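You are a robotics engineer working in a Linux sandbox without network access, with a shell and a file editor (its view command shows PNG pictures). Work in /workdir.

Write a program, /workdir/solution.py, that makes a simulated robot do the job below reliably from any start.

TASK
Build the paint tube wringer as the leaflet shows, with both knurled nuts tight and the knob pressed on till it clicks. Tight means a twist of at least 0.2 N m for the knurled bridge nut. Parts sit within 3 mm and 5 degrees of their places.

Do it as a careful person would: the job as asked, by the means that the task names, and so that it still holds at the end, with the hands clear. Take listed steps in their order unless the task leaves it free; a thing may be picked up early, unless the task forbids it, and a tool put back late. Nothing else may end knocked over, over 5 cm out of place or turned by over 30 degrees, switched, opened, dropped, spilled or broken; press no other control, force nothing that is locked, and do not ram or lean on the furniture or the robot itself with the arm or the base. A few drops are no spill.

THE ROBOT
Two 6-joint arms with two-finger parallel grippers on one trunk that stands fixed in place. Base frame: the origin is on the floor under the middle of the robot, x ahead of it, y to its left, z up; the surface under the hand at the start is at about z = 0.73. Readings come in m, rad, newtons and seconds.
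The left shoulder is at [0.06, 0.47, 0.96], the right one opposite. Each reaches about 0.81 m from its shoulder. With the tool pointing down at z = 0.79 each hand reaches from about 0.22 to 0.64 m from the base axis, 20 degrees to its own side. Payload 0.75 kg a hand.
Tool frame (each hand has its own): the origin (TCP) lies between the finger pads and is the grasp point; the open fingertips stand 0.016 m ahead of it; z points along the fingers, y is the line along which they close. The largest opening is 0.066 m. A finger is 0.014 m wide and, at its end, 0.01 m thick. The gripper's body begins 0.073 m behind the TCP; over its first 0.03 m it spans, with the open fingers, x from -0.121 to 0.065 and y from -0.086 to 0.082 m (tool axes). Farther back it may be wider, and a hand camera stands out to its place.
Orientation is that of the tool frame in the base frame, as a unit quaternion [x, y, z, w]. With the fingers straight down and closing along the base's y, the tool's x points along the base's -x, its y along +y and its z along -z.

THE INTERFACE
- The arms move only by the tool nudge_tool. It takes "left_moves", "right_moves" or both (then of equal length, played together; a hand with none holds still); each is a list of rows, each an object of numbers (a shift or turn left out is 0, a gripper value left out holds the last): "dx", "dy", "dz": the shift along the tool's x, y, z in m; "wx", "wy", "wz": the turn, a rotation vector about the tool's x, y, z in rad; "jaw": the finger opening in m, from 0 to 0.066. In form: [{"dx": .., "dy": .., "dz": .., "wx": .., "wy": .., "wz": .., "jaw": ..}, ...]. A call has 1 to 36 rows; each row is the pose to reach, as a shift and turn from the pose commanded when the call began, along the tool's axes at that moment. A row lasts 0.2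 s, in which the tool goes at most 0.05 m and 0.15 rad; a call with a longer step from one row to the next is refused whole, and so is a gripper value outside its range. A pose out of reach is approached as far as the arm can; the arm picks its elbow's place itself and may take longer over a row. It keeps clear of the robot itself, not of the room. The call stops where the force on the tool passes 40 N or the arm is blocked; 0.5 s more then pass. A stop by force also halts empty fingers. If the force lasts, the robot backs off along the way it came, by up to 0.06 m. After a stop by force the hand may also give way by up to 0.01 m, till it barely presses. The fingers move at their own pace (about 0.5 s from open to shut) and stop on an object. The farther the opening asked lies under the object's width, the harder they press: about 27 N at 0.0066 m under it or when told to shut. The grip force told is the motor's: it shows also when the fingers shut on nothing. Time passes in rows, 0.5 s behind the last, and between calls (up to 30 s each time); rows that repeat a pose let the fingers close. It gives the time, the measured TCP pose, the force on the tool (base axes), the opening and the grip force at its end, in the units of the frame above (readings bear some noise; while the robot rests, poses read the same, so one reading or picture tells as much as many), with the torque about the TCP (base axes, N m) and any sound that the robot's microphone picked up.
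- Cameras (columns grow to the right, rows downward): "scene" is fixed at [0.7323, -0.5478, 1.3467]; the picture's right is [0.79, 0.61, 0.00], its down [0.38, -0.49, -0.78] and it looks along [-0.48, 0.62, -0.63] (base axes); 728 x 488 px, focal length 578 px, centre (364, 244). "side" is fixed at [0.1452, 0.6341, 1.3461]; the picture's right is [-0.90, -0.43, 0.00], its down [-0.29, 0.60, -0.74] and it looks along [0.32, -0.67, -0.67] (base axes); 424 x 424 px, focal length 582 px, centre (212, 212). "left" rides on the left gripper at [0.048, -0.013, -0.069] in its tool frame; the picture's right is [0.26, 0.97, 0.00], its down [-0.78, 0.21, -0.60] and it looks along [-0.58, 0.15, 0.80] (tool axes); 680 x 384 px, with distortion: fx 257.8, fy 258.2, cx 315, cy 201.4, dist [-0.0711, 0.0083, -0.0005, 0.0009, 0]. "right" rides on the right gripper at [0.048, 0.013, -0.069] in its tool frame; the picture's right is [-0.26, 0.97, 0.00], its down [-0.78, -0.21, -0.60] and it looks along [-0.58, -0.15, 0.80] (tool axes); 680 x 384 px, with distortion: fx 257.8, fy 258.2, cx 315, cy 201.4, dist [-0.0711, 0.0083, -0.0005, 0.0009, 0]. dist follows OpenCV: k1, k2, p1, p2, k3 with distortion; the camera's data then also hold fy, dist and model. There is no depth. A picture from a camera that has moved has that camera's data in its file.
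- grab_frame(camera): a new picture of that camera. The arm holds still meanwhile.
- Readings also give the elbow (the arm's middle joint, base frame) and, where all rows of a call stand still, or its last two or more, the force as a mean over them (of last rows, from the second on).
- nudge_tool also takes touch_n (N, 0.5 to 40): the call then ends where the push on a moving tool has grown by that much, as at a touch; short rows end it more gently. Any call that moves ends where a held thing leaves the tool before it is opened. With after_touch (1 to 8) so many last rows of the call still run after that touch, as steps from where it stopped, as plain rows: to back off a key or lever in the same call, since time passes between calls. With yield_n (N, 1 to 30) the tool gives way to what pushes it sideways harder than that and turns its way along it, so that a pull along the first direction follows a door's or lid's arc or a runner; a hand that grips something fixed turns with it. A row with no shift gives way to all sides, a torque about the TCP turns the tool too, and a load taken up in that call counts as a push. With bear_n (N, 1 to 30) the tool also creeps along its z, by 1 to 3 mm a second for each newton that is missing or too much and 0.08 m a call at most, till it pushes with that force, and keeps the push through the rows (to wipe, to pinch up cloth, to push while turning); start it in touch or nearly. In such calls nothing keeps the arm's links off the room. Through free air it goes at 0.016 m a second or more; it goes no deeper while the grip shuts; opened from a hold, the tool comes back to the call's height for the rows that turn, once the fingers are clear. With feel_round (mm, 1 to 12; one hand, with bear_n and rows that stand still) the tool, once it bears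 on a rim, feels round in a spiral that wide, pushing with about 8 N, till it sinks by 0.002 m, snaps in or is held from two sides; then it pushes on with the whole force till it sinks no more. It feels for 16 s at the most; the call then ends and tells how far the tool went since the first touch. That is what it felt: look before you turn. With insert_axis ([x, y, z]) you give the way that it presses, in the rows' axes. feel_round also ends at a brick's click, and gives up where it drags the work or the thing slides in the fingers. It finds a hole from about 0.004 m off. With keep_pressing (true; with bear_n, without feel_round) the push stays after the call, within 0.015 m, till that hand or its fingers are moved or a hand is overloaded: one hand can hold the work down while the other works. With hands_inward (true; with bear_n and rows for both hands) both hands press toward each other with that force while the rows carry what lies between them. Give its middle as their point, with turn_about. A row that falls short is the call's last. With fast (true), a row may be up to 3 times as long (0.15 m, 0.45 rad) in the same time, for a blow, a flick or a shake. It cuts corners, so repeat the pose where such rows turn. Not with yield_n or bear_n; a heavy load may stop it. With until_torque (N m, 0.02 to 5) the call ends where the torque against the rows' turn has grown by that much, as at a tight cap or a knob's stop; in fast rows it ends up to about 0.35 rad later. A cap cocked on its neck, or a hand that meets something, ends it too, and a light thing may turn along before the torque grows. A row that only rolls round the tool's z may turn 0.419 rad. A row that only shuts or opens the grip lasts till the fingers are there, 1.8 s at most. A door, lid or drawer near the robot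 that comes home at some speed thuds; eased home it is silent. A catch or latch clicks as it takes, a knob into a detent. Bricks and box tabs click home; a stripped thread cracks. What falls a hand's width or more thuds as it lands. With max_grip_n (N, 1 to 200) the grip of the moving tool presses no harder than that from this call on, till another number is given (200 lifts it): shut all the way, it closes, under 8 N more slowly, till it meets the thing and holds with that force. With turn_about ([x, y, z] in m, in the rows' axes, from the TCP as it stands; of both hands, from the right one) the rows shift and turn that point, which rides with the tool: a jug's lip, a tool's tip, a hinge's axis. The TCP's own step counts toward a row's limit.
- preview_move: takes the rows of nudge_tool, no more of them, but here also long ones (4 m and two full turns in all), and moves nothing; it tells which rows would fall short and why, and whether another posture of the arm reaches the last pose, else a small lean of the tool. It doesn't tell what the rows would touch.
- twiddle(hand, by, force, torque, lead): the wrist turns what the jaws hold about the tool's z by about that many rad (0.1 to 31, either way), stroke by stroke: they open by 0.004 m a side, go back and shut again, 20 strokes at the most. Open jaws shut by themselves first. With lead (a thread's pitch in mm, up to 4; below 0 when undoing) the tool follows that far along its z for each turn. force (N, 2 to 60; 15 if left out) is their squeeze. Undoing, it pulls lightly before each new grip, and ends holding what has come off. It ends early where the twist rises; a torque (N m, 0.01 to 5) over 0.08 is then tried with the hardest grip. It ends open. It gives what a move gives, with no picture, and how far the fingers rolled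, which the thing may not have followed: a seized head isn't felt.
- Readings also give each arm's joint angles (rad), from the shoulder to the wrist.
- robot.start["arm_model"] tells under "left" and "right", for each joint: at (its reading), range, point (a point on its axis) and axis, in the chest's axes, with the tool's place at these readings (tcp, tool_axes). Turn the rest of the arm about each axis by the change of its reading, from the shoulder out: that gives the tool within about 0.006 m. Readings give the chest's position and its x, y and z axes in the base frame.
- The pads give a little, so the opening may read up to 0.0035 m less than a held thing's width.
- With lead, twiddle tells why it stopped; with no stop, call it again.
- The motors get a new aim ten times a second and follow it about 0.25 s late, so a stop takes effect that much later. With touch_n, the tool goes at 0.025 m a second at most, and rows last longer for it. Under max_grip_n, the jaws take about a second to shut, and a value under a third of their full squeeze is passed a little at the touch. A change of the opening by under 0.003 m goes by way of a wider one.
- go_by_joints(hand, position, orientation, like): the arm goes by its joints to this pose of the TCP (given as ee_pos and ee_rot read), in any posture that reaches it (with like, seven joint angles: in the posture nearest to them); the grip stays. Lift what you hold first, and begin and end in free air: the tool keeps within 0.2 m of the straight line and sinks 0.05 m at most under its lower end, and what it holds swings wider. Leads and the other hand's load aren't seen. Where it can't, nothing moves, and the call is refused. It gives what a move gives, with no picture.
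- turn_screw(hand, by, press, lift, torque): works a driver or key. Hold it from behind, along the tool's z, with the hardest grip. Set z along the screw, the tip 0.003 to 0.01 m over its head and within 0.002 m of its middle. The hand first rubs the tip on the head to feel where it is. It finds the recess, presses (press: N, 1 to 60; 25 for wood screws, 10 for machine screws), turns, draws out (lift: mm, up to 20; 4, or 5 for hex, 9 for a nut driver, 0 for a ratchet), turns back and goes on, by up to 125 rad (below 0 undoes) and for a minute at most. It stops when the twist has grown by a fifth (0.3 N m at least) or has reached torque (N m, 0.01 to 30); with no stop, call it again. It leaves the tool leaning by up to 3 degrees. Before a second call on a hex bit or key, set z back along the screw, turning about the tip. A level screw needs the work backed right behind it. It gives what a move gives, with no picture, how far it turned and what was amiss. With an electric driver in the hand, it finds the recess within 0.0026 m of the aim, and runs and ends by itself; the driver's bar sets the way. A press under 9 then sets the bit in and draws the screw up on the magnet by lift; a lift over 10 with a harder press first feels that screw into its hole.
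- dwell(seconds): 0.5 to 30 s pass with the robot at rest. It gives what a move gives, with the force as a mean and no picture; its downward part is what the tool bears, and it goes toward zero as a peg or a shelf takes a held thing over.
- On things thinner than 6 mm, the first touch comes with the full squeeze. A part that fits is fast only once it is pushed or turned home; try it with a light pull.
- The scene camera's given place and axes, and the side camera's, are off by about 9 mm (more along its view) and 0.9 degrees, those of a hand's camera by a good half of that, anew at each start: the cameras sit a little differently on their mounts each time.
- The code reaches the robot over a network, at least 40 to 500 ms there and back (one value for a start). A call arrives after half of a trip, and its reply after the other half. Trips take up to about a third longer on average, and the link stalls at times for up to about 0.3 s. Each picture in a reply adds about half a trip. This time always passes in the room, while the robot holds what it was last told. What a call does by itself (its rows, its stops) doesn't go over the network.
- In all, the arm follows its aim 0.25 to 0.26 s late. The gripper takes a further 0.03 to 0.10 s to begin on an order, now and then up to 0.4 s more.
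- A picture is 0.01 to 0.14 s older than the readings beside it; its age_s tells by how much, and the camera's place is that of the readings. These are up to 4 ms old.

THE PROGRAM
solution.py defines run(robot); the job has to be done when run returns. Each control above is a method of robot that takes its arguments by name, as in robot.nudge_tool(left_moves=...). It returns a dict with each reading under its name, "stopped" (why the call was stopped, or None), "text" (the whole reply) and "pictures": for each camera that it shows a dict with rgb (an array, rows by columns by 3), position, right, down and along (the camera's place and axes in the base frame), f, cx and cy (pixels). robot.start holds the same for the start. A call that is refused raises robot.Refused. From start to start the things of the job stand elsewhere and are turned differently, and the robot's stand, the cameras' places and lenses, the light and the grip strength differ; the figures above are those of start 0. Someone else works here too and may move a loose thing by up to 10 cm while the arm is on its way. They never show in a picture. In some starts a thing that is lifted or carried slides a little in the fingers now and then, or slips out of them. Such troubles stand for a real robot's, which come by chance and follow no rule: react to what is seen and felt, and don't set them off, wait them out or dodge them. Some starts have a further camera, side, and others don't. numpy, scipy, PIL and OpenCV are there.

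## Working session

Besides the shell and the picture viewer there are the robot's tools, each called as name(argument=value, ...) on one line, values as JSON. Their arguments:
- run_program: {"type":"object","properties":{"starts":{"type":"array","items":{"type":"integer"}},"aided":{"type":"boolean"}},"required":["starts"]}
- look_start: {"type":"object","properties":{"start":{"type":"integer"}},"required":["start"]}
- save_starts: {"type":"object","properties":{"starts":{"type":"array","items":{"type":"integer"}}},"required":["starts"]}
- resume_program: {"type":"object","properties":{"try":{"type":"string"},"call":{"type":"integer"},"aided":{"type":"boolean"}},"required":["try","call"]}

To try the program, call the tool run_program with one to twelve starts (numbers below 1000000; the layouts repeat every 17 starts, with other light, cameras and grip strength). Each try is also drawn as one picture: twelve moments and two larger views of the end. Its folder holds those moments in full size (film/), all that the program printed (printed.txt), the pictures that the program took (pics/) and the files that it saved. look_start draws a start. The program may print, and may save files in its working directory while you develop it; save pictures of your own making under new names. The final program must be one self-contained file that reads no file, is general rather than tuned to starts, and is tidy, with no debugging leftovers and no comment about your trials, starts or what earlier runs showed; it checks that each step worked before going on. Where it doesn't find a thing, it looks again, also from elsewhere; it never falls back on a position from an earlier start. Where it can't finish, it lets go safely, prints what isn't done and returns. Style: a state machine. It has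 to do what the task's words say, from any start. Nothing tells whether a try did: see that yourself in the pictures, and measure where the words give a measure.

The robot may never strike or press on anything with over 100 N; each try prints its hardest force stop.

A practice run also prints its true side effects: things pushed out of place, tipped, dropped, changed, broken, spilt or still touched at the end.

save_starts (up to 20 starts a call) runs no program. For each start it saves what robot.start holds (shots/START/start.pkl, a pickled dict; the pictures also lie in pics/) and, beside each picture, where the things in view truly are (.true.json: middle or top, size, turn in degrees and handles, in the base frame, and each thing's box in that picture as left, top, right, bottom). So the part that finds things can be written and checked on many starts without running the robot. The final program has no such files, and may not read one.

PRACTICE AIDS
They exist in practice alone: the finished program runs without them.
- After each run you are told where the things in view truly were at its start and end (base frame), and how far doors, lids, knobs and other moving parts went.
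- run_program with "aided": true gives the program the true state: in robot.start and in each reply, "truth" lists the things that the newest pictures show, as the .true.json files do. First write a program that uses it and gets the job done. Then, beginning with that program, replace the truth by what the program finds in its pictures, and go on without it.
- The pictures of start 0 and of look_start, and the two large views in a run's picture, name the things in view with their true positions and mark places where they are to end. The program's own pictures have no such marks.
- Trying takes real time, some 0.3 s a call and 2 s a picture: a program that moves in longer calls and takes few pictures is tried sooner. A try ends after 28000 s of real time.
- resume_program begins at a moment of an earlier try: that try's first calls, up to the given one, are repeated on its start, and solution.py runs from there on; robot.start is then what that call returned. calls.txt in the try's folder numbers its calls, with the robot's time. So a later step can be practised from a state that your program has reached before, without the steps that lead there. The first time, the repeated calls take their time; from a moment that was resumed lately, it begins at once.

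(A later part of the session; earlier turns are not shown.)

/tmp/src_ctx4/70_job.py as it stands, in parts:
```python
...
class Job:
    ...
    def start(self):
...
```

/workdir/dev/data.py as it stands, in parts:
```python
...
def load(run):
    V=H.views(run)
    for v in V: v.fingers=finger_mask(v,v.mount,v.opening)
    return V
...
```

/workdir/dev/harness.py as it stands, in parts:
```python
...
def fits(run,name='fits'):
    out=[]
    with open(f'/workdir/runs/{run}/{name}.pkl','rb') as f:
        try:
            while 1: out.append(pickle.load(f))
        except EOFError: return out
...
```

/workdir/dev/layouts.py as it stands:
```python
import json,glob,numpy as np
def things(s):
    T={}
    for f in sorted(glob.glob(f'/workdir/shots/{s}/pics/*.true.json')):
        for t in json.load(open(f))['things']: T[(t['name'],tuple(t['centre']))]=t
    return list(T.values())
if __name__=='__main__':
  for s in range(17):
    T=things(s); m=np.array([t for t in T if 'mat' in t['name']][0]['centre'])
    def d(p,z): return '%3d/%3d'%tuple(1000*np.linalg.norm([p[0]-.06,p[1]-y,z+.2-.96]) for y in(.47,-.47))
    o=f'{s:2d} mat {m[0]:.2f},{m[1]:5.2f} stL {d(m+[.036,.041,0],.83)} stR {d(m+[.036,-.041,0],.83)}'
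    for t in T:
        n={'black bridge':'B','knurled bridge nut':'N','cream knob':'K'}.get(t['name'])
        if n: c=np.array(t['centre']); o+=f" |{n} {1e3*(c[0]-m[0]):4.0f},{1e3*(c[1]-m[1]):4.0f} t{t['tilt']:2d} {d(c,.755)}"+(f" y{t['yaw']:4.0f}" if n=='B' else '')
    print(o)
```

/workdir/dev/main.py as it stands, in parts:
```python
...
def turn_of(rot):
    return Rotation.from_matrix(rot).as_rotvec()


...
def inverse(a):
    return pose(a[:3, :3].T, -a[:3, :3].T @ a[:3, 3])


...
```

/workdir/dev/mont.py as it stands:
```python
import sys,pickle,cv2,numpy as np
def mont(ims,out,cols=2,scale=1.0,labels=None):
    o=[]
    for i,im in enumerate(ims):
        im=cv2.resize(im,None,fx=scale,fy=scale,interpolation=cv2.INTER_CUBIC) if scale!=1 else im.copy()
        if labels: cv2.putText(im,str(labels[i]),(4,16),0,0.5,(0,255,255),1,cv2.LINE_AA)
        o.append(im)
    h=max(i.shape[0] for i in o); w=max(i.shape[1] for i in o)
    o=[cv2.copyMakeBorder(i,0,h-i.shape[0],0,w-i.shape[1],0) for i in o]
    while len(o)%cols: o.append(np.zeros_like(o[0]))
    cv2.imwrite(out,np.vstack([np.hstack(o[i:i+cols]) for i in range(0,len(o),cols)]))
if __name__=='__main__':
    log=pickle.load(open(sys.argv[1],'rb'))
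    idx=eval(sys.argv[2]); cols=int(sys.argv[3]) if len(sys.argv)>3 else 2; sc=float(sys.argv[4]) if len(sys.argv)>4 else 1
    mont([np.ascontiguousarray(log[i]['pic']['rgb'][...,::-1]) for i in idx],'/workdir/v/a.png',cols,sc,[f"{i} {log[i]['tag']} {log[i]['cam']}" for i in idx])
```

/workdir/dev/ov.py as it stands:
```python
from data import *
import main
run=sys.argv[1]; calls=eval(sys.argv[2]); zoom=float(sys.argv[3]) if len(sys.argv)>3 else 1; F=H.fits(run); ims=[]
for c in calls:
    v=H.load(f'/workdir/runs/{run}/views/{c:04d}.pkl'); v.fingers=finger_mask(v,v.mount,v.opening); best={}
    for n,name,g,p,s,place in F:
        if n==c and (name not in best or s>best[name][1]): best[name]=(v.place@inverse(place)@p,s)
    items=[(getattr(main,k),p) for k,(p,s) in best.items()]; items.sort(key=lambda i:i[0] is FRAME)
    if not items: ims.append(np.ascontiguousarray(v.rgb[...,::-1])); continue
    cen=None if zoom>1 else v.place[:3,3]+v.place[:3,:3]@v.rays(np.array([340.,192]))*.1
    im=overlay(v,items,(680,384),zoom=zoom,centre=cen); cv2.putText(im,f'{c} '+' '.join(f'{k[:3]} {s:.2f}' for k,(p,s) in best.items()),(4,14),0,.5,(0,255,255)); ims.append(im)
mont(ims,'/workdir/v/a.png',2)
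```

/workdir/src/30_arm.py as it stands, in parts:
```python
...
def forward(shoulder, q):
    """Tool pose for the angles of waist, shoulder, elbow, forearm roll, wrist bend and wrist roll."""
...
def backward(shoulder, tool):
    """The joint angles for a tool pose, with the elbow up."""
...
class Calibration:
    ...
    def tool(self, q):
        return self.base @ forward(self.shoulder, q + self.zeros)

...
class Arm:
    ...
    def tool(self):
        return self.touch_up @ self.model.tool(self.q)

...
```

```bash
cd /workdir && grep -nE "== state|TROUBLE|!! [^s]" runs/042_start83/log.txt | cut -c1-150; n=$(grep -n "press_on" runs/042_start83/log.txt | head -1 | cut -d: -f1); tail -n +$n runs/042_start83/log.txt | grep -v settle | cut -c1-130 | head -150
```

```text
15:70 == state 70 lower_in steel roller t=184.0
76:121 == state 121 lower_in brass roller t=280.3
128:166 == state 166 lower_in bridge t=340.3
175:206 == state 206 start_nut left nut t=400.2
204:234 == state 234 run_nut_down left nut t=446.3
337:442 == state 442 tighten_nut left nut t=782.5
379:493 TROUBLE the frame is not where it was
380:493 == state 493 recover left nut t=842.4
394:524 == state 524 start_nut left nut t=926.8
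402:536 == state 536 run_nut_down left nut t=957.9
409:540 == state 540 tighten_nut left nut t=961.5
472:615 == state 615 start_nut right nut t=1050.6
501:643 == state 643 run_nut_down right nut t=1094.1
610:799 == state 799 tighten_nut right nut t=1366.9
657:856 == state 856 press_on knob t=1435.7
818:979 TROUBLE the knob does not go into its place
819:979 == state 979 recover knob t=1603.2
831:1018 == state 1018 press_on knob t=1708.9
871:1054 !! heard: snap
875:1058 == state 1058 finish  t=1788.0
856 == state 856 press_on knob t=1435.7
856 plan 1.17 right <-134.9,-273.3,19.6 y-87 t5> <31.1,-78.6,44.4 y-85 t55>
859 measure knob [1.1 0.1 -1.1|0.3 -0.0 -2.0] 0.506
862 at grip knob [-0.1 0.8 -0.0|0.2 0.0 -0.2] [-1.2 -1.7 1.4]
865 load knob [-1.9 1.0 0.1|-1.5 -3.3 0.2] 0.261 0.314 0.0365
867 load knob [0.2 0.4 -0.2|-0.7 0.0 -0.1] 0.337 0.32 0.0365
867 frame [-0.1 1.0 -0.1|-0.0 -0.0 0.0] 0.708
870 load knob [-0.0 0.2 -0.1|-0.4 -0.1 -0.1] 0.45 0.431 0.0365
870 frame [-0.5 -1.5 -0.2|-0.0 0.0 0.7] 0.547
871 slide 22.5 [-0.552 -23.8 -1.24] [-3.2 -2.7 1.9]
873 slide 19 [1.05 -17.1 1.07] [-2.4 -0.7 2.4]
875 slide 17 [0.193 -16.8 -0.249] [-2.6 -1.2 2.1]
876 slide 15 [0.313 -14.6 -0.237] [-2.6 -1.7 0.5]
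877 slide 13 [0.238 -13.4 -0.281] [-3.9 -3.2 2.2]
878 slide 11 [1.2 -13.3 -0.558] [-3.9 -4.5 1.7]
879 slide 9 [1.59 -13.2 -0.665] [-4.6 -5.4 1.5]
879   wiggle
881 slide 8 [4.27 -13.5 -2.03] [-2.1 -3.8 1.8]
882 load knob [0.1 -0.0 -0.1|-0.1 0.0 -0.0] 0.437 0.457 0.0365
882 frame [0.1 -0.2 -0.2|-0.0 0.0 -0.1] 0.525
882 threaded [5.86 -13.2 -2.62] 0.691
884 load knob [0.1 -0.1 -0.1|0.0 0.0 -0.0] 0.426 0.416 0.0365
884 frame [1.7 1.5 -0.3|-0.1 -0.0 -2.2] 0.528
885 slide 22.5 [-0.0499 -22.4 -0.764] [3.6 1.5 -2.8]
886 slide 19 [1.47 -18 1.41] [-2.6 -1.8 1.2]
889 slide 17 [-0.872 -17.1 -0.24] [-1.1 -1.3 1.6]
892 slide 15 [-0.377 -15 -0.197] [-2.3 -1.1 0.6]
893 slide 13 [0.543 -13.7 -0.154] [-2.6 -2.4 1.3]
894 slide 11 [1.07 -13.8 -0.437] [-4.7 -5.2 2.1]
895 slide 9 [1.95 -13.9 -0.772] [-4.4 -4.4 2.6]
895   wiggle
897 slide 8 [3.61 -14.2 -3.53] [-2.3 -5.4 0.5]
898 load knob [0.0 0.0 -0.1|-0.1 0.0 -0.0] 0.436 0.406 0.0365
898 frame [-1.8 -1.7 -0.2|-0.0 -0.0 2.4] 0.546
898 threaded [3.69 -13.6 -3.72] 3.11
900 load knob [0.2 -0.0 -0.1|-0.0 0.1 0.0] 0.432 0.416 0.0365
900 frame [0.4 0.9 -0.2|-0.0 0.0 -0.6] 0.55
901 slide 22.5 [-0.39 -22.5 -0.349] [0.2 0.7 -2.5]
903 slide 19 [3.07 -17.6 0.983] [-3.2 -1.6 2.4]
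907 slide 17 [-1.82 -16.8 -0.902] [-3.3 -1.7 1.9]
909 slide 15 [1 -13.9 0.453] [-3.6 -2.1 1.9]
910 slide 13 [2.3 -13.9 0.306] [-3 -5.8 1.6]
914 slide 11 [1.65 -14.1 -0.222] [1.3 -1.4 -0.1]
915 slide 9 [1.78 -14.1 -0.212] [-1.8 -3.3 1.2]
915   wiggle
917 slide 8 [1.16 -14.4 -3.08] [-2.8 -4.3 1.1]
917   wiggle
919 slide 7 [1.64 -14.4 -3.51] [-1.3 -4 -0.2]
920 load knob [0.1 -0.0 -0.1|0.0 -0.0 0.0] 0.459 0.429 0.0365
920 frame [-0.3 -1.0 -0.3|-0.1 0.0 0.5] 0.547
920 threaded [2.87 -13.6 -3.5] 0.642
922 load knob [0.1 0.1 -0.1|-0.2 0.0 0.0] 0.443 0.422 0.0365
922 frame [-0.1 0.6 -0.2|-0.0 0.0 0.1] 0.527
923 slide 22.5 [-0.743 -22.1 0.506] [2.5 1 -2]
924 slide 19 [-0.511 -18.8 1.04] [-2.6 -1.7 2.2]
928 slide 17 [-1.36 -16.6 -0.309] [-2.7 -2.2 1.2]
932 slide 15 [-0.794 -15.1 -0.423] [-2 -2 1.1]
933 slide 13 [-0.0907 -14.3 0.0279] [-3.1 -3.1 1.3]
937 slide 11 [0.519 -14.3 0.314] [-0.9 -5 1.3]
938 slide 9 [0.572 -14.3 0.346] [-2.4 -4.9 1.9]
938   wiggle
940 slide 8 [0.309 -14.4 -2.59] [-2.3 -5.5 1.3]
940   wiggle
942 slide 7 [0.738 -14.3 -2.86] [-1.1 -5.4 0.8]
942   wiggle
944 slide 6 [1.13 -14.3 -3.52] [-2.1 -6.9 0.6]
945 load knob [-0.0 0.0 -0.1|-0.1 -0.0 0.0] 0.458 0.422 0.0365
945 frame [-0.3 -0.5 -0.3|-0.1 0.0 0.4] 0.535
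945 threaded [2.42 -14.1 -3.85] 0.677
947 load knob [0.1 0.0 -0.0|-0.1 -0.0 -0.0] 0.448 0.413 0.0365
947 frame [0.6 0.4 -0.3|-0.1 0.0 -0.9] 0.528
948 slide 22.5 [0.165 -21.6 1.24] [4.6 1.3 -2.2]
949 slide 19 [0.688 -18.7 2.04] [-2.9 -1.7 1]
951 slide 17 [0.772 -18 0.646] [-2 -1.7 1]
954 slide 15 [-1.25 -15.2 0.542] [-2.9 -2.4 1.3]
956 slide 13 [0.392 -14.2 1.02] [-2.1 -3.2 1]
957 slide 11 [0.869 -14.2 0.609] [-4.3 -3.8 3]
958 slide 9 [1.65 -14.3 -0.138] [-3.3 -5.1 2.2]
958   wiggle
960 slide 8 [3.61 -14.7 -2.68] [-1.3 -4.4 1.7]
961 load knob [0.0 0.0 -0.1|-0.1 -0.0 0.0] 0.46 0.429 0.0365
961 frame [0.0 -0.4 -0.3|-0.1 0.0 0.0] 0.527
961 threaded [4.9 -14 -2.96] 0.931
963 load knob [0.0 0.0 0.0|-0.0 -0.1 0.0] 0.444 0.409 0.0365
963 frame [0.2 0.5 -0.2|-0.0 0.0 -0.3] 0.529
964 slide 22.5 [-0.435 -22.3 -1.63] [0.5 -0.8 0.7]
965 slide 19 [0.979 -18.7 -0.43] [-3.3 -1.8 1]
969 slide 17 [-0.672 -16.8 -0.311] [-2.2 -1.4 1.9]
971 slide 15 [0.221 -14.7 0.104] [-1.8 -1.5 0.6]
974 slide 13 [-0.458 -14.2 -1.06] [-3.3 -3.3 1.3]
975 slide 11 [0.192 -14.2 -1.24] [-3.9 -4 3.1]
976 slide 9 [0.503 -14.2 -1.35] [-3.7 -5.2 2.5]
976   wiggle
978 slide 8 [2.59 -14.4 -3.49] [-3 -5.7 0.7]
979 load knob [0.1 -0.1 0.2|0.1 0.1 0.0] 0.42 0.405 0.0365
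979 frame [-0.5 -0.7 -0.3|-0.1 0.0 0.8] 0.546
979 threaded [3.46 -14.1 -4.18] 1.46
979 TROUBLE the knob does not go into its place
979 == state 979 recover knob t=1603.2
982 lay knob <-105.0,-75.0,0.0 y113 t0>
985 load knob [-1.2 -0.1 2.4|0.2 0.4 -0.0] 0.455 0.467 0.0365
988 laid [1.0 -0.2 0.4|-0.0 -0.4 -0.1] [-1.2 -5.1 1.6]
1018   candidates <4.6,-0.6,-0.0 y5 t0> 0.319
1018   candidates <4.6,-0.6,-0.0 y5 t0> 0.319 <4.6,-0.6,-0.0 y5 t0> 0.319
1018   candidates <4.6,-0.6,-0.0 y5 t0> 0.319 <15.1,-2.3,0.0 y-10 t0> 0.13
1018   candidates <4.6,-0.6,-0.0 y5 t0> 0.319 <-202.3,-241.0,-8.0 y0 t0> -0.03
1018   candidates <4.6,-0.6,-0.0 y5 t0> 0.319 <-200.3,249.3,-8.0 y56 t0> 0
1018 found frame <4.6,-0.6,-0.0 y5 t0> 0.319
1018   candidates <-101.1,-76.7,0.0 y-0 t0> 0.696
1018 found knob <-101.1,-76.7,0.0 y-0 t0> 0.696
1018 == state 1018 press_on knob t=1708.9
1018 plan 1.15 right <-102.8,-70.6,23.1 y-75 t35> <31.3,-78.2,44.4 y-85 t55>
1022 measure knob [0.0 -0.3 -0.8|-0.0 0.3 -1.3] 0.562
1025 at grip knob [-0.3 -0.4 -1.3|-0.1 0.1 -0.1] [3 5.2 -1.5]
1028 load knob [-1.5 0.7 0.8|-0.6 -0.2 0.2] 0.407 0.436 0.0373
1031 load knob [-0.2 0.2 -0.1|-0.3 -0.2 -0.0] 0.38 0.389 0.0373
1031 frame [-0.2 -0.4 0.1|0.0 -0.0 -0.2] 0.762
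1034 load knob [-0.2 0.1 0.0|-0.2 -0.1 -0.0] 0.491 0.492 0.0373
1034 frame [1.6 1.4 -0.2|-0.0 0.0 -1.7] 0.603
1035 slide 22.5 [-0.628 -23.7 -2.42] [3.3 1.4 -2]
1037 slide 19 [0.404 -16.4 2.09] [-2.6 -1.5 1.5]
1041 slide 17 [0.407 -16.8 -0.352] [-2.6 -0.1 1.1]
1042 slide 15 [-0.938 -14.8 -0.715] [-1.5 -1.5 1.6]
1046 slide 13 [-1 -12.6 0.42] [-1.6 -1.3 1.7]
1047 slide 11 [-0.469 -11.2 0.78] [-2.8 -1.7 1.4]
1048 slide 9 [-0.595 -8.88 0.49] [-2.5 -2.8 0.9]
1049 slide 7 [-0.787 -7.06 0.202] [-2.1 -2 1.7]
1050 slide 3.5 [-0.709 -3.93 0.149] [-3.2 -2.2 1.1]
1051 slide 8.67e-16 [-0.731 -0.797 0.195] [-2.8 -3.1 1.4]
1052 load knob [-0.0 0.0 0.0|-0.1 -0.1 -0.0] 0.48 0.486 0.0373
1052 frame [-0.0 0.0 -0.1|-0.0 0.0 -0.0] 0.509
1052 threaded [0.891 -0.462 -0.0616] 0.158
1053 press -1.5 [-0.342 0.43 -0.077] [-1.1 -2.6 -2.4]
1054 !! heard: snap
1054 press -3 [-0.561 1.07 0.0377] [-4.1 -4.2 4.3]
1058 frame [-1.4 -1.1 -0.3|-0.1 -0.0 1.8] 0.744
1058 seated knob [-0.3 0.9 -0.1|0.2 0.0 -0.1] 0.572
1058 == state 1058 finish  t=1788.0
```

```bash
cd /workdir/dev && python3 ov.py 042_start83 "[865,867,870,1034,1058,493]" 1; sed -n 370,379p ../runs/042_start83/log.txt
```

```text
485 stroke 0.18 -0.0286 [-0.6 -0.4 -0.0|0.1 -0.4 0.3] 26 0.18 False
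486 stroke 0.24 -0.0382 [-0.7 -0.3 0.0|0.1 -0.3 0.4] 26.5 0.2 True
487 stroke 0.3 -0.0477 [-0.8 -0.5 0.2|-0.0 -0.1 0.2] 26.2 0.19 True
488 stroke 0.36 -0.0573 [-0.5 0.1 0.4|0.2 -0.1 0.0] 26.3 0.14 True
489 stroke 0.42 -0.0668 [-0.9 -0.1 0.5|-0.1 -0.0 0.0] 26.2 0.16 True
490 stroke 0.48 -0.0764 [-1.0 0.2 0.2|0.2 0.1 0.1] 26 0.14 True
491 stroke 0.54 -0.0859 [-1.4 0.2 0.5|0.2 0.2 0.1] 26.2 0.02 True
492 stroke 0.6 -0.0955 [-1.1 0.3 0.3|0.0 0.0 0.2] 25.6 0.17 True
493 frame [-0.0 4.1 0.1|-0.0 -0.0 -1.0] 0.387
493 TROUBLE the frame is not where it was
```

View /workdir/v/a.png

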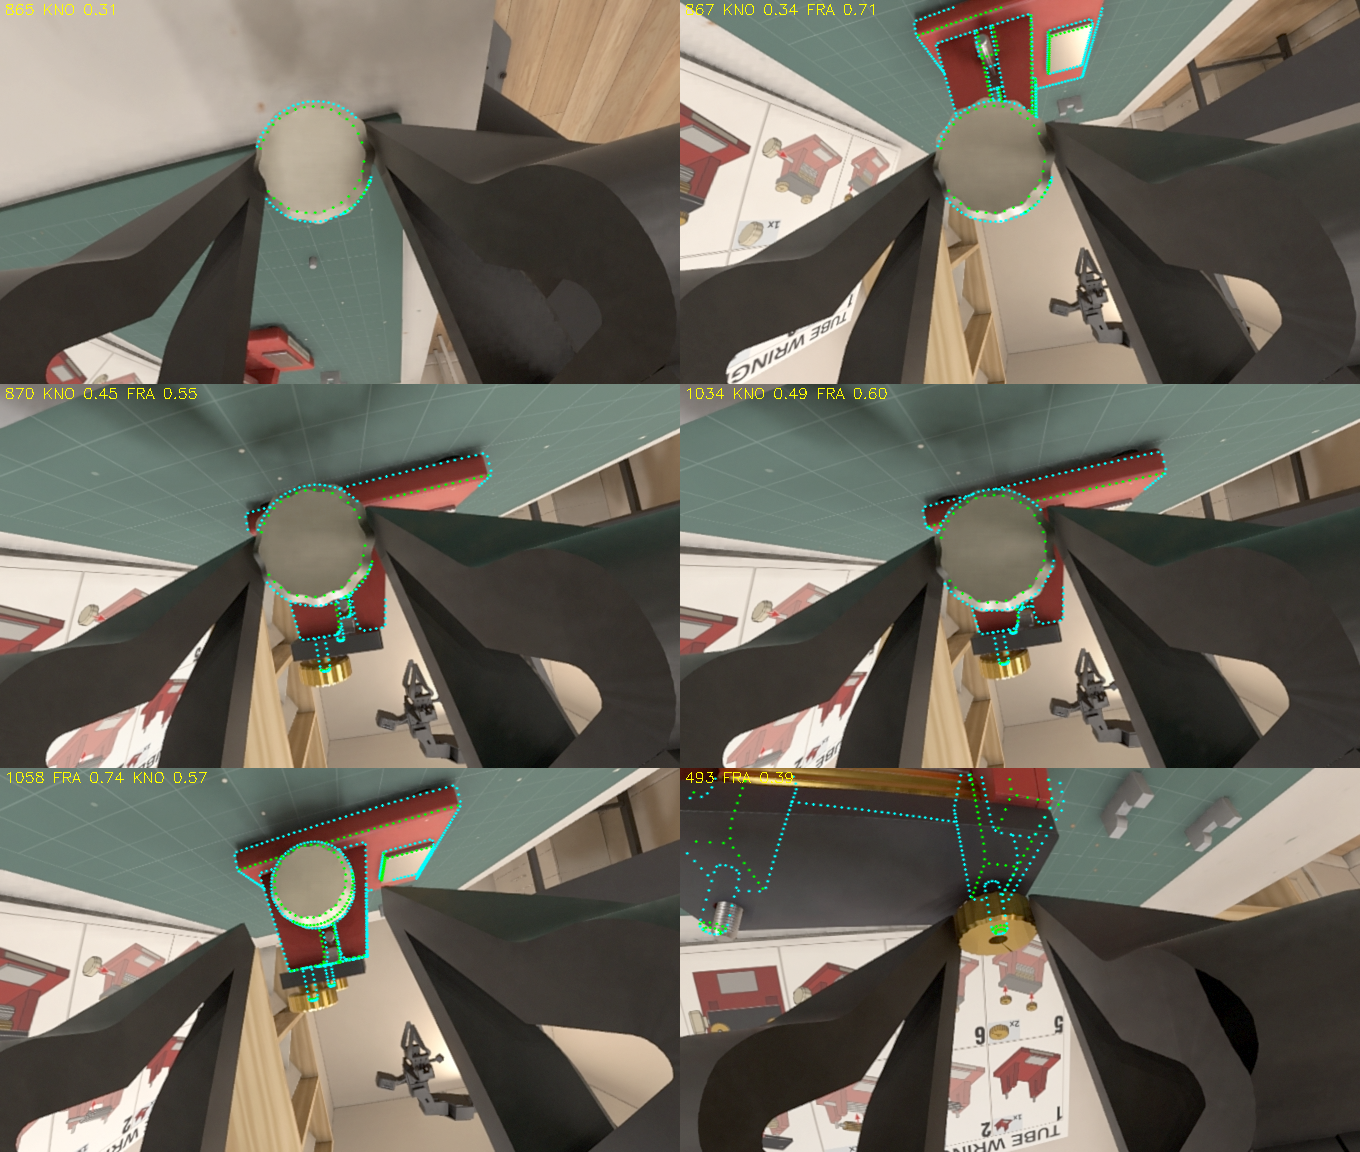

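```bash
cd /workdir/dev && cat > gk.py <<'E'
# grid-located camera vs kinematics, at the TCP
from data import *
import os
run,st=sys.argv[1],int(sys.argv[2]); lo,hi=int(sys.argv[3]),int(sys.argv[4])
job=H.load(f'/workdir/runs/{run}/state_{st}.pkl'); A={a.side:a for a in job.bench.arms}; M=H.fits(run,'moves')
for f in sorted(glob.glob(f'/workdir/runs/{run}/views/*.pkl')):
    c=int(f[-8:-4])
    if not lo<=c<=hi: continue
    v=H.load(f); a=A[v.side]; q=backward(a.shoulder,v.read@inverse(a.model.mount_guess)); t=a.model.tool(q)
    m=[m for m in M if m['n']<c and m['side']==v.side][-1]
    sd=np.sqrt(np.diag(np.linalg.inv(v.information))) if hasattr(v,'information') else np.zeros(6)
    print(c,int(v.located),H.fmt(gap(v.place@inverse(a.model.mount),t)),'sd',H.fmt(sd),'q',np.round(q,2).tolist(),'ways',m['ways'].astype(int),'F',m['force'])
E
python3 gk.py 042_start83 856 856 1058 | grep -v "^\(99\|100\|101\)"
```

```text
856 1 [0.0 -0.7 0.2|-0.0 0.0 0.1] sd [0.3 0.2 0.2|0.0 0.1 0.0] q [0.83, 0.67, 1.2, -0.2, 1.0, 0.35] ways [ 1 -1  1  1  1  1] F [ 3.4  4.6 -1.1]
859 1 [0.9 -0.3 -1.1|0.1 0.2 0.2] sd [0.2 0.2 0.4|0.1 0.1 0.0] q [0.58, 0.2, 2.29, 0.06, 0.63, -1.21] ways [-1  1  1  1 -1 -1] F [0.3 0.8 0.8]
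865 1 [1.1 0.2 -0.8|0.1 0.1 0.1] sd [0.3 0.3 0.4|0.1 0.1 0.0] q [0.59, 0.25, 2.29, 0.08, 0.57, -1.19] ways [ 1 -1 -1 -1  1  1] F [ 0.1  0.5 -1.9]
867 1 [0.4 -0.6 -0.3|0.0 0.0 0.1] sd [0.3 0.1 0.2|0.1 0.0 0.0] q [0.42, 0.64, 1.58, 1.08, 0.97, -2.02] ways [-1  1 -1  1  1 -1] F [-3.4 -0.8  1. ]
870 1 [0.4 -0.6 0.0|-0.1 0.0 0.0] sd [0.1 0.1 0.1|0.0 0.0 0.0] q [0.45, 0.82, 1.55, 1.22, 0.89, -2.2] ways [ 1  1 -1  1 -1  1] F [-2.6 -1.7  1.7]
882 1 [0.4 -0.4 -0.4|-0.0 0.0 0.1] sd [0.1 0.1 0.1|0.0 0.0 0.0] q [0.47, 0.84, 1.5, 1.21, 0.87, -2.15] ways [ 1  1 -1  1 -1  1] F [-2.1 -3.8  1.8]
884 1 [0.7 -0.4 -0.1|-0.1 0.0 0.1] sd [0.1 0.1 0.1|0.0 0.0 0.0] q [0.45, 0.82, 1.55, 1.22, 0.89, -2.21] ways [-1 -1  1  1  1 -1] F [ 3.5  1.8 -3. ]
898 1 [0.1 -0.4 -0.2|-0.0 0.0 0.1] sd [0.1 0.1 0.1|0.0 0.0 0.0] q [0.48, 0.83, 1.54, 1.25, 0.83, -2.17] ways [ 1  1 -1  1 -1  1] F [-2.3 -5.4  0.5]
900 1 [0.3 -0.7 -0.2|-0.1 0.0 0.0] sd [0.1 0.1 0.1|0.0 0.0 0.0] q [0.44, 0.83, 1.54, 1.22, 0.89, -2.2] ways [-1 -1  1 -1  1 -1] F [ 1.   1.9 -2.3]
920 1 [0.4 -0.6 0.1|-0.1 0.0 0.1] sd [0.1 0.1 0.1|0.0 0.0 0.0] q [0.47, 0.85, 1.5, 1.2, 0.88, -2.16] ways [ 1  1 -1  1 -1  1] F [-1.3 -4.  -0.2]
922 1 [0.4 -0.8 0.1|-0.1 0.0 0.0] sd [0.1 0.1 0.1|0.0 0.0 0.0] q [0.44, 0.83, 1.54, 1.23, 0.9, -2.21] ways [-1 -1  1  1  1 -1] F [ 2.7  1.8 -2.7]
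945 1 [0.3 -0.7 -0.2|-0.1 0.0 0.1] sd [0.1 0.1 0.1|0.0 0.0 0.0] q [0.47, 0.85, 1.5, 1.21, 0.88, -2.16] ways [ 1  1 -1  1 -1  1] F [-2.1 -6.9  0.6]
947 1 [0.4 -1.0 -0.1|-0.1 0.0 0.0] sd [0.1 0.1 0.1|0.0 0.0 0.0] q [0.44, 0.83, 1.53, 1.21, 0.9, -2.2] ways [-1 -1  1  1  1 -1] F [ 3.1  2.1 -3.4]
961 1 [0.4 -0.9 -0.2|-0.0 0.0 0.1] sd [0.1 0.1 0.1|0.0 0.0 0.0] q [0.48, 0.84, 1.52, 1.22, 0.86, -2.16] ways [ 1  1 -1  1 -1  1] F [-1.3 -4.4  1.7]
963 1 [0.7 -1.0 0.0|-0.1 0.0 0.0] sd [0.1 0.1 0.1|0.0 0.0 0.0] q [0.45, 0.82, 1.56, 1.23, 0.88, -2.2] ways [-1 -1  1  1  1 -1] F [ 3.9  2.5 -2.9]
979 1 [0.2 -0.9 -0.1|-0.0 0.0 0.1] sd [0.1 0.1 0.1|0.0 0.0 0.0] q [0.48, 0.84, 1.52, 1.23, 0.86, -2.17] ways [ 1  1 -1  1 -1  1] F [-3.  -5.7  0.7]
985 1 [0.2 -1.2 0.0|-0.0 0.0 -0.0] sd [0.1 0.2 0.1|0.1 0.0 0.0] q [1.16, 0.96, 1.1, -0.56, 1.58, -0.75] ways [ 1  1 -1  1 -1  1] F [-1.5 -4.   0.7]
1022 1 [-0.1 -1.1 -0.0|-0.0 0.0 -0.1] sd [0.1 0.2 0.1|0.1 0.0 0.0] q [1.14, 1.06, 0.83, -0.44, 1.76, -0.72] ways [ 1  1 -1 -1  1 -1] F [-2.  -5.6  1. ]
1028 1 [0.1 -1.1 -0.0|-0.1 0.1 -0.1] sd [0.1 0.1 0.1|0.0 0.0 0.0] q [1.1, 1.0, 0.99, -0.45, 1.66, -0.7] ways [ 1 -1  1 -1  1 -1] F [ 3.1  4.5 -2.6]
1031 1 [0.1 -1.4 -0.1|0.0 -0.0 0.1] sd [0.3 0.2 0.3|0.1 0.0 0.0] q [0.41, 0.66, 1.55, 1.12, 1.02, -2.07] ways [-1  1 -1  1  1 -1] F [-3.3 -1.1  0.7]
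1034 1 [0.4 -1.0 -0.2|-0.1 0.0 0.0] sd [0.1 0.1 0.1|0.0 0.0 0.0] q [0.43, 0.85, 1.53, 1.26, 0.94, -2.24] ways [ 1  1 -1  1 -1  1] F [-1.5 -2.2  0.6]
1052 1 [0.4 -0.9 -0.3|-0.0 0.0 0.1] sd [0.1 0.1 0.1|0.0 0.0 0.0] q [0.49, 0.86, 1.51, 1.3, 0.88, -2.2] ways [ 1  1 -1  1 -1  1] F [-2.8 -3.1  1.4]
1058 1 [0.4 -1.1 -0.1|0.0 0.0 0.1] sd [0.1 0.1 0.1|0.0 0.0 0.0] q [0.42, 0.76, 1.61, 1.26, 0.92, -2.2] ways [-1 -1  1 -1  1 -1] F [ 2.7  2.4 -2.4]
```

```bash
cd /workdir/dev && cat > cr.py <<'E'
# pose in the last reply vs pose in the picture that follows
from data import *
import os
run,st=sys.argv[1],int(sys.argv[2]); lo,hi=int(sys.argv[3]),int(sys.argv[4])
job=H.load(f'/workdir/runs/{run}/state_{st}.pkl'); A={a.side:a for a in job.bench.arms}; M=H.fits(run,'moves')
for f in sorted(glob.glob(f'/workdir/runs/{run}/views/*.pkl')):
    c=int(f[-8:-4])
    if not lo<=c<=hi: continue
    v=H.load(f); a=A[v.side]; r=v.read@inverse(a.model.mount_guess); q=backward(a.shoulder,r)
    m=[m for m in M if m['n']<c and m['side']==v.side][-1]
    print(c,m['n'],H.fmt(gap(r,forward(a.shoulder,m['q']))),(q-m['q'])*1e3,(m['cmd'][-1]-q)*1e3)
E
python3 cr.py 042_start83 856 856 1058 | grep -v "^\(99\|100\|101\)"; grep -E "^(1050|1051|1052) " ../runs/042_start83/replies.txt | cut -c1-600
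```

```text
856 855 [0.4 -0.7 -0.2|-0.0 0.1 -0.0] [-1.6  0.   0.2  0.9  0.9 -1.6] [  6.7 -39.5   2.5   1.9  -9.8   4.1]
859 858 [1.6 -0.3 0.1|-0.1 -0.1 -0.1] [-2.6  1.8 -3.8 -3.2  1.3  1.3] [-2.4 -2.7  0.5  8.8 -3.  -8.3]
865 864 [1.4 -0.4 0.1|0.0 -0.1 -0.0] [-3.   1.  -2.2 -1.5 -0.4 -1.6] [  5.1 -19.6  -7.    2.   -7.    2.9]
867 866 [1.4 -0.1 -0.1|0.1 -0.1 -0.1] [-1.2  2.4 -3.6  0.8 -0.6  0.2] [ -5.3  -8.7 -12.   13.7   4.1 -14.7]
870 869 [1.3 0.3 -0.4|-0.0 -0.1 -0.0] [-0.3  3.4 -6.1 -1.8 -0.   1.9] [  5.9 -10.3  -9.8   9.2  -0.5   1.3]
882 881 [1.4 0.3 -0.2|-0.1 -0.1 -0.0] [-0.3  2.6 -5.9 -2.8 -0.9  2.5] [ 17.9 -12.9  -8.8  17.2   4.6  -6. ]
884 883 [1.0 0.0 -0.5|0.0 -0.1 -0.0] [-0.7  2.7 -3.6  0.1 -0.2 -0.4] [ -6.1 -35.7  -0.1  10.6   5.9  -6.1]
898 897 [1.5 0.3 -0.3|0.0 -0.1 -0.1] [-0.5  2.7 -4.9 -0.1 -1.4  1.3] [ 17.1 -14.4  -9.7  16.4   6.6  -7.4]
900 899 [1.8 0.4 -0.1|0.1 -0.1 0.0] [-0.9  4.1 -8.3 -1.8  1.7  2.1] [ -5.4 -38.3   1.9   0.7   5.2  -5.7]
920 919 [1.2 0.3 -0.5|0.0 -0.1 0.0] [-0.7  3.9 -5.8 -0.6  0.7  0.1] [ 20.9 -17.6  -7.1  14.5   4.1  -2.6]
922 921 [1.6 0.3 -0.3|0.0 -0.2 -0.1] [-0.5  3.1 -5.2  0.5 -1.8 -0.1] [ -5.2 -42.4   5.2   4.    3.8  -6.4]
945 944 [1.6 0.1 -0.2|-0.0 -0.0 0.0] [-1.4  4.  -8.1 -4.1  2.2  3.6] [ 23.  -18.2  -7.4  15.6   4.8  -5.1]
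947 946 [1.5 0.3 -0.1|0.0 -0.1 -0.0] [-0.6  3.3 -6.9 -2.3  0.7  2.7] [ -5.5 -42.3   9.1  10.7   1.6 -13. ]
961 960 [1.3 0.4 -0.2|-0.0 -0.1 -0.1] [ 0.   2.8 -5.5 -1.5 -1.1  2.6] [ 15.8 -17.3  -5.1  17.    7.   -9.1]
963 962 [1.1 0.3 -0.3|0.0 -0.1 -0.0] [-0.1  2.7 -4.8 -1.  -0.4  0.6] [ -6.2 -39.8   8.4  13.8   3.4 -19.6]
979 978 [1.6 0.1 -0.5|0.0 -0.0 -0.1] [-1.3  4.  -6.2 -0.6  0.2  1.9] [ 17.7 -18.8  -4.9  12.    3.7  -7.5]
985 984 [1.6 0.1 0.7|0.0 -0.0 -0.0] [-2.7  1.  -4.9 -1.2  1.8 -3.2] [  7.7 -12.7  -6.6   0.1  -3.   12.4]
1022 1021 [1.6 -0.3 0.9|-0.1 -0.0 -0.0] [-2.6  2.  -6.4 -2.4  4.2 -4.3] [  8.6  -4.3 -20.   -6.    5.9  -2.5]
1028 1027 [1.5 -0.4 0.9|-0.0 -0.0 0.1] [-2.3 -0.5 -1.9 -2.4  1.1 -3.9] [  8.9 -35.8  -2.1  -3.4   4.4  -2.3]
1031 1030 [1.6 0.5 -0.4|-0.0 -0.1 -0.1] [-0.   4.1 -7.  -1.6 -0.6  2.5] [ -6.9 -13.8  -4.   15.9   1.7 -12.5]
1034 1033 [1.8 0.6 -0.3|-0.0 -0.1 -0.2] [-0.   3.5 -6.9 -0.4 -1.5  3.5] [  6.5 -11.3  -7.9   6.8   2.5   5.1]
1052 1051 [1.5 0.3 -0.1|-0.0 -0.0 -0.1] [-0.5  2.5 -5.6 -1.8 -1.   3.9] [  9.6 -11.1  -9.9   6.1  -1.7   0.6]
1058 1057 [1.3 0.2 -0.1|0.0 -0.1 -0.0] [-0.7  2.6 -4.5  0.2 -0.3 -0.6] [ -5.8 -36.2   2.5   0.2   5.3  -5.1]
1050 nudge_tool {'right_moves': 2} clock: 1779.7 | right_ee_pos: [0.4601, -0.0913, 0.7771] | right_contact_force: [-3.2, -2.2, 1.1] | right_ft_torque: [0.01, -0.02, 0.03] | right_gripper_width: 0.0373 | right_gripper_force: 30.9 | right_joint angles: [0.483, 0.85, 0.0, 1.525, 1.299, 0.887, -2.211] | right joints allow a turn about the tool's z of: [5.236, -0.873]
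1051 nudge_tool {'right_moves': 2} clock: 1780.7 | right_ee_pos: [0.4599, -0.0882, 0.7771] | right_contact_force: [-2.8, -3.1, 1.4] | right_ft_torque: [0.01, 0.0, 0.03] | right_gripper_width: 0.0373 | right_gripper_force: 31.0 | right_joint angles: [0.49, 0.853, 0.0, 1.518, 1.299, 0.883, -2.203] | right joints allow a turn about the tool's z of: [5.236, -0.873]
1052 grab_frame {'camera': 'right'} taken
```

```bash
cd /workdir/dev && cat > cr2.py <<'E'
# per run and arm: picture-derived tool pose relative to the reply's (tool frame): mean, sd
from data import *
import os
for r in sorted(glob.glob('/workdir/runs/'+sys.argv[1])):
    run=r.split('/')[-1]; st=sorted(glob.glob(r+'/state_*.pkl'))
    if not st: continue
    job=H.load(st[0]); A={a.side:a for a in job.bench.arms}; M=H.fits(run,'moves'); D={'left':[],'right':[]}
    for f in sorted(glob.glob(r+'/views/*.pkl'))[:70]:
        c=int(f[-8:-4]); v=H.load(f); a=A[v.side]
        m=[m for m in M if m['n']==c-1 and m['side']==v.side]
        if m: D[v.side].append(gap(inverse(forward(a.shoulder,m[0]['q']))@v.read@inverse(a.model.mount_guess),np.eye(4)))
    print(run,*[f'{s[0]} {H.fmt(np.mean(d,0))} sd {np.std(d,0)[:3]*1e3} m {A[s].model.mount_guess[:3,3]*1e3}' for s,d in D.items()])
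E
python3 cr2.py "04[12]_*"; python3 - <<'E'
import pickle,json
d=pickle.load(open('/workdir/shots/0/start.pkl','rb'))
print({k:v for k,v in d['pictures']['left'].items() if k!='rgb'}); print(d['left_ee_pos'],d['left_ee_rot'])
E
```

```text
041_start53 l [-0.1 0.5 0.0|-0.0 0.0 -0.1] sd [0.3 0.4 0.2] m [ 47.7 -13.1 -68.7] r [-0.4 -0.6 0.2|0.0 -0.0 -0.0] sd [0.6 0.6 0.2] m [ 48.1  13.8 -70.2]
041_start58 l [-0.1 -0.5 0.0|0.0 0.0 0.1] sd [0.4 0.4 0.2] m [ 48.1 -12.1 -68.9] r [0.5 0.7 0.0|-0.1 -0.0 -0.0] sd [0.5 0.3 0.2] m [ 47.6  11.7 -70.1]
041_start60 l [0.6 -0.1 -0.1|0.0 0.0 -0.0] sd [0.4 0.4 0.1] m [ 47.3 -12.4 -68.8] r [-0.1 0.0 -0.1|0.1 0.0 0.0] sd [0.3 0.4 0.2] m [ 48.3  12.4 -69.9]
041_start61 l [-0.7 0.2 0.2|0.0 0.0 -0.0] sd [0.4 0.4 0.2] m [ 46.7 -12.5 -66.4] r [0.4 -0.2 -0.0|-0.0 0.0 -0.0] sd [0.5 0.6 0.2] m [ 46.9  12.8 -69.8]
041_start62 l [-0.2 0.3 0.4|0.0 0.1 0.1] sd [0.3 0.2 0.2] m [ 47.9 -13.1 -69.1] r [-0.4 -0.3 0.3|-0.0 -0.1 -0.0] sd [0.6 0.5 0.2] m [ 47.9  13.3 -70.1]
041_start63 l [-0.2 -0.7 0.1|0.0 0.0 0.0] sd [0.5 0.4 0.2] m [ 48.2 -12.1 -68.8] r [0.6 0.2 -0.0|0.1 -0.0 -0.0] sd [0.7 0.5 0.2] m [ 47.3  11.8 -70. ]
041_start64 l [0.1 0.3 0.3|-0.1 -0.0 0.0] sd [0.4 0.4 0.2] m [ 42.4 -11.6 -62. ] r [-0.7 -0.5 -0.1|0.0 -0.0 -0.0] sd [0.5 0.6 0.1] m [ 48.3  13.5 -69.8]
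041_start65 l [-0.3 -0.2 -0.2|-0.0 0.0 0.0] sd [0.3 0.4 0.2] m [ 48.4 -12.6 -68.7] r [0.7 0.2 -0.0|0.0 -0.0 0.0] sd [0.5 0.6 0.2] m [ 47.   12.3 -69.8]
042_start68 l [0.6 0.1 -0.1|0.0 0.1 -0.0] sd [0.3 0.3 0.1] m [ 47.2 -12.6 -68.8] r [-0.4 0.3 0.0|0.0 0.0 -0.1] sd [0.4 0.4 0.1] m [ 48.4  12.5 -69.8]
042_start69 l [-0.3 0.1 -0.0|-0.1 0.1 0.1] sd [0.3 0.3 0.2] m [ 48.2 -12.8 -68.8] r [0.7 -0.3 0.2|-0.0 0.1 -0.0] sd [0.6 0.6 0.2] m [ 46.9  12.8 -69.8]
042_start71 l [0.5 -0.5 0.2|0.0 0.0 -0.0] sd [0.3 0.5 0.2] m [ 47.2 -12.1 -68.9] r [-0.4 0.7 0.0|0.0 0.0 -0.1] sd [0.6 0.5 0.2] m [ 48.6  12.2 -70. ]
042_start72 l [0.6 0.2 -0.0|0.0 0.0 0.1] sd [0.3 0.4 0.2] m [ 47.2 -12.8 -68.8] r [-0.4 0.7 -0.1|-0.0 0.0 -0.1] sd [0.5 0.4 0.2] m [ 48.4  12.2 -69.5]
042_start74 l [-0.0 -0.0 0.0|0.1 -0.0 -0.0] sd [0.3 0.3 0.1] m [ 47.8 -12.9 -68.9] r [0.3 -0.6 0.0|0.1 -0.0 -0.0] sd [0.5 0.5 0.2] m [ 47.2  13.  -69.8]
042_start76 l [0.1 0.3 -0.1|-0.1 -0.0 0.0] sd [0.3 0.3 0.1] m [ 47.5 -12.9 -68.8] r [-0.6 0.2 0.2|-0.1 -0.0 -0.1] sd [0.4 0.4 0.2] m [ 48.4  12.9 -69.9]
042_start78 l [0.4 -0.4 -0.2|0.1 0.1 0.0] sd [0.3 0.5 0.2] m [ 47.5 -12.3 -68.7] r [-0.0 0.4 -0.2|0.1 -0.0 0.0] sd [0.3 0.4 0.2] m [ 48.4  12.2 -69.5]
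042_start83 l [-0.2 -0.0 -0.1|0.0 0.1 0.1] sd [0.3 0.3 0.2] m [ 48.1 -12.9 -68.7] r [0.4 -0.6 0.1|0.1 0.1 0.0] sd [0.5 0.5 0.3] m [ 47.   13.2 -69.7]
042_start84 l [-0.5 -0.4 -0.2|-0.0 -0.1 -0.0] sd [0.4 0.4 0.2] m [ 48.1 -12.4 -68.7] r [0.8 0.3 -0.1|0.0 0.0 0.0] sd [0.7 0.5 0.2] m [ 46.9  11.9 -69.8]
{'position': array([0.2888, 0.0956, 1.0595]), 'right': array([-0.254 ,  0.967 ,  0.0228]), 'down': array([0.7843, 0.1921, 0.5898]), 'along': array([ 0.5659,  0.1677, -0.8073]), 'f': 257.8, 'cx': 315.0, 'cy': 201.4, 'fy': 258.2, 'dist': array([-0.0711,  0.0083, -0.0005,  0.0009,  0.    ]), 'model': 'radial', 'age_s': 0.037}
[0.3358, 0.1099, 0.9901] [0.002, 1.0, 0.01, -0.007]
```

```bash
cd /workdir/dev && cat > cr3.py <<'E'
from data import *
import os
for r in sorted(glob.glob('/workdir/runs/'+sys.argv[1])):
    run=r.split('/')[-1]; st=sorted(glob.glob(r+'/state_*.pkl'))
    job=H.load(st[0]); A={a.side:a for a in job.bench.arms}; M={m['n']:m for m in H.fits(run,'moves')}; D={'left':[],'right':[]}
    for f in sorted(glob.glob(r+'/views/*.pkl'))[:110]:
        c=int(f[-8:-4]); v=H.load(f); a=A[v.side]; m=M.get(c-1)
        if m and m['side']==v.side: D[v.side].append((forward(a.shoulder,m['q']),v.read))
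    for s,d in D.items():
        X=np.concatenate([np.c_[t[:3,:3],np.eye(3)] for t,c in d]); y=np.concatenate([c[:3,3]-t[:3,3] for t,c in d])
        p=np.linalg.lstsq(X,y,rcond=None)[0]; e=(y-X@p).reshape(-1,3)*1e3
        R0=A[s].model.mount_guess[:3,:3]; y=np.concatenate([turn_of(c[:3,:3]@(t[:3,:3]@R0).T) for t,c in d]); pr=np.linalg.lstsq(X,y,rcond=None)[0]; er=np.degrees((y-X@pr).reshape(-1,3))
        print(run,s[0],len(d),'m',p[:3]*1e3,'b',np.round(p[3:]*1e3,2).tolist(),'res',np.round(e.std(0),2).tolist(),f'{np.abs(e).max():.2f}','rot',np.round(np.degrees(pr),2).tolist(),np.round(er.std(0),2).tolist())
E
python3 cr3.py "042_*"
```

```text
042_start68 l 52 m [ 47.8 -12.7 -69.5] b [0.37, 0.08, -0.54] res [0.16, 0.14, 0.14] 0.50 rot [0.02, 0.03, -0.06, 0.07, -0.02, -0.01] [0.05, 0.05, 0.05]
042_start68 r 58 m [ 47.8  12.7 -69.4] b [-0.65, -0.04, 0.39] res [0.15, 0.15, 0.15] 0.49 rot [0.06, 0.03, -0.07, 0.06, -0.03, 0.0] [0.04, 0.05, 0.05]
042_start69 l 44 m [ 47.8 -12.6 -69.3] b [-0.41, 0.03, -0.41] res [0.16, 0.18, 0.2] 0.57 rot [-0.05, 0.07, 0.15, -0.05, -0.08, 0.08] [0.04, 0.05, 0.04]
042_start69 r 47 m [ 47.7  12.7 -69.4] b [0.69, -0.06, 0.43] res [0.17, 0.17, 0.16] 0.48 rot [-0.08, 0.13, 0.1, -0.05, -0.08, 0.11] [0.05, 0.04, 0.05]
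042_start71 l 54 m [ 47.8 -12.7 -69.8] b [0.57, 0.14, -1.06] res [0.15, 0.16, 0.19] 0.65 rot [0.03, 0.03, -0.04, -0.02, -0.01, -0.0] [0.04, 0.05, 0.05]
042_start71 r 45 m [ 47.8  12.6 -69.5] b [-0.9, -0.29, 0.42] res [0.14, 0.17, 0.19] 0.36 rot [0.02, 0.04, -0.07, 0.01, -0.01, 0.0] [0.04, 0.04, 0.05]
042_start72 l 74 m [ 47.8 -12.6 -69.3] b [0.45, 0.16, -0.54] res [0.16, 0.18, 0.19] 0.60 rot [0.04, 0.03, 0.05, -0.0, -0.06, -0.0] [0.05, 0.05, 0.06]
042_start72 r 22 m [ 47.5  12.6 -69. ] b [-0.79, -0.28, 0.54] res [0.18, 0.11, 0.18] 0.47 rot [-0.04, 0.07, -0.13, 0.0, -0.05, -0.01] [0.04, 0.04, 0.04]
042_start74 l 45 m [ 47.8 -12.7 -69.3] b [-0.34, -0.17, -0.4] res [0.16, 0.15, 0.15] 0.35 rot [0.1, -0.04, 0.08, 0.07, 0.01, 0.12] [0.04, 0.05, 0.05]
042_start74 r 52 m [ 47.8  12.7 -69.3] b [0.57, 0.25, 0.45] res [0.16, 0.17, 0.16] 0.44 rot [0.16, -0.0, 0.0, 0.08, 0.02, 0.04] [0.04, 0.04, 0.05]
042_start76 l 94 m [ 47.8 -12.7 -69.5] b [0.29, -0.23, -0.56] res [0.16, 0.18, 0.14] 0.47 rot [-0.03, -0.0, -0.01, -0.05, -0.04, -0.05] [0.05, 0.04, 0.05]
042_start76 r 16 m [ 47.8  12.6 -69.1] b [-0.49, 0.39, 0.56] res [0.2, 0.18, 0.12] 0.39 rot [-0.09, -0.01, -0.15, -0.05, -0.02, -0.06] [0.06, 0.04, 0.04]
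042_start78 l 48 m [ 47.8 -12.6 -69.5] b [0.28, 0.3, -0.6] res [0.17, 0.2, 0.21] 0.51 rot [0.07, 0.05, 0.09, 0.07, 0.01, 0.05] [0.05, 0.05, 0.06]
042_start78 r 14 m [ 48.   12.7 -69.1] b [-0.53, -0.5, 0.42] res [0.15, 0.19, 0.15] 0.39 rot [0.12, -0.01, 0.09, 0.07, -0.02, 0.1] [0.05, 0.04, 0.05]
042_start83 l 39 m [ 47.8 -12.6 -69.4] b [-0.4, -0.27, -0.55] res [0.15, 0.16, 0.16] 0.41 rot [0.03, 0.04, -0.04, 0.05, 0.0, -0.1] [0.05, 0.05, 0.05]
042_start83 r 71 m [ 47.8  12.7 -69.4] b [0.67, 0.39, 0.43] res [0.18, 0.14, 0.15] 0.47 rot [0.09, 0.08, -0.07, 0.05, 0.01, -0.06] [0.04, 0.04, 0.04]
042_start84 l 61 m [ 47.8 -12.6 -69.3] b [-0.49, 0.22, -0.57] res [0.15, 0.17, 0.16] 0.56 rot [-0.04, -0.09, 0.1, -0.05, 0.03, 0.11] [0.05, 0.04, 0.05]
042_start84 r 25 m [ 47.8  12.7 -69.3] b [0.81, -0.39, 0.59] res [0.12, 0.18, 0.19] 0.44 rot [0.0, -0.0, 0.11, -0.05, 0.04, 0.1] [0.04, 0.04, 0.05]
```

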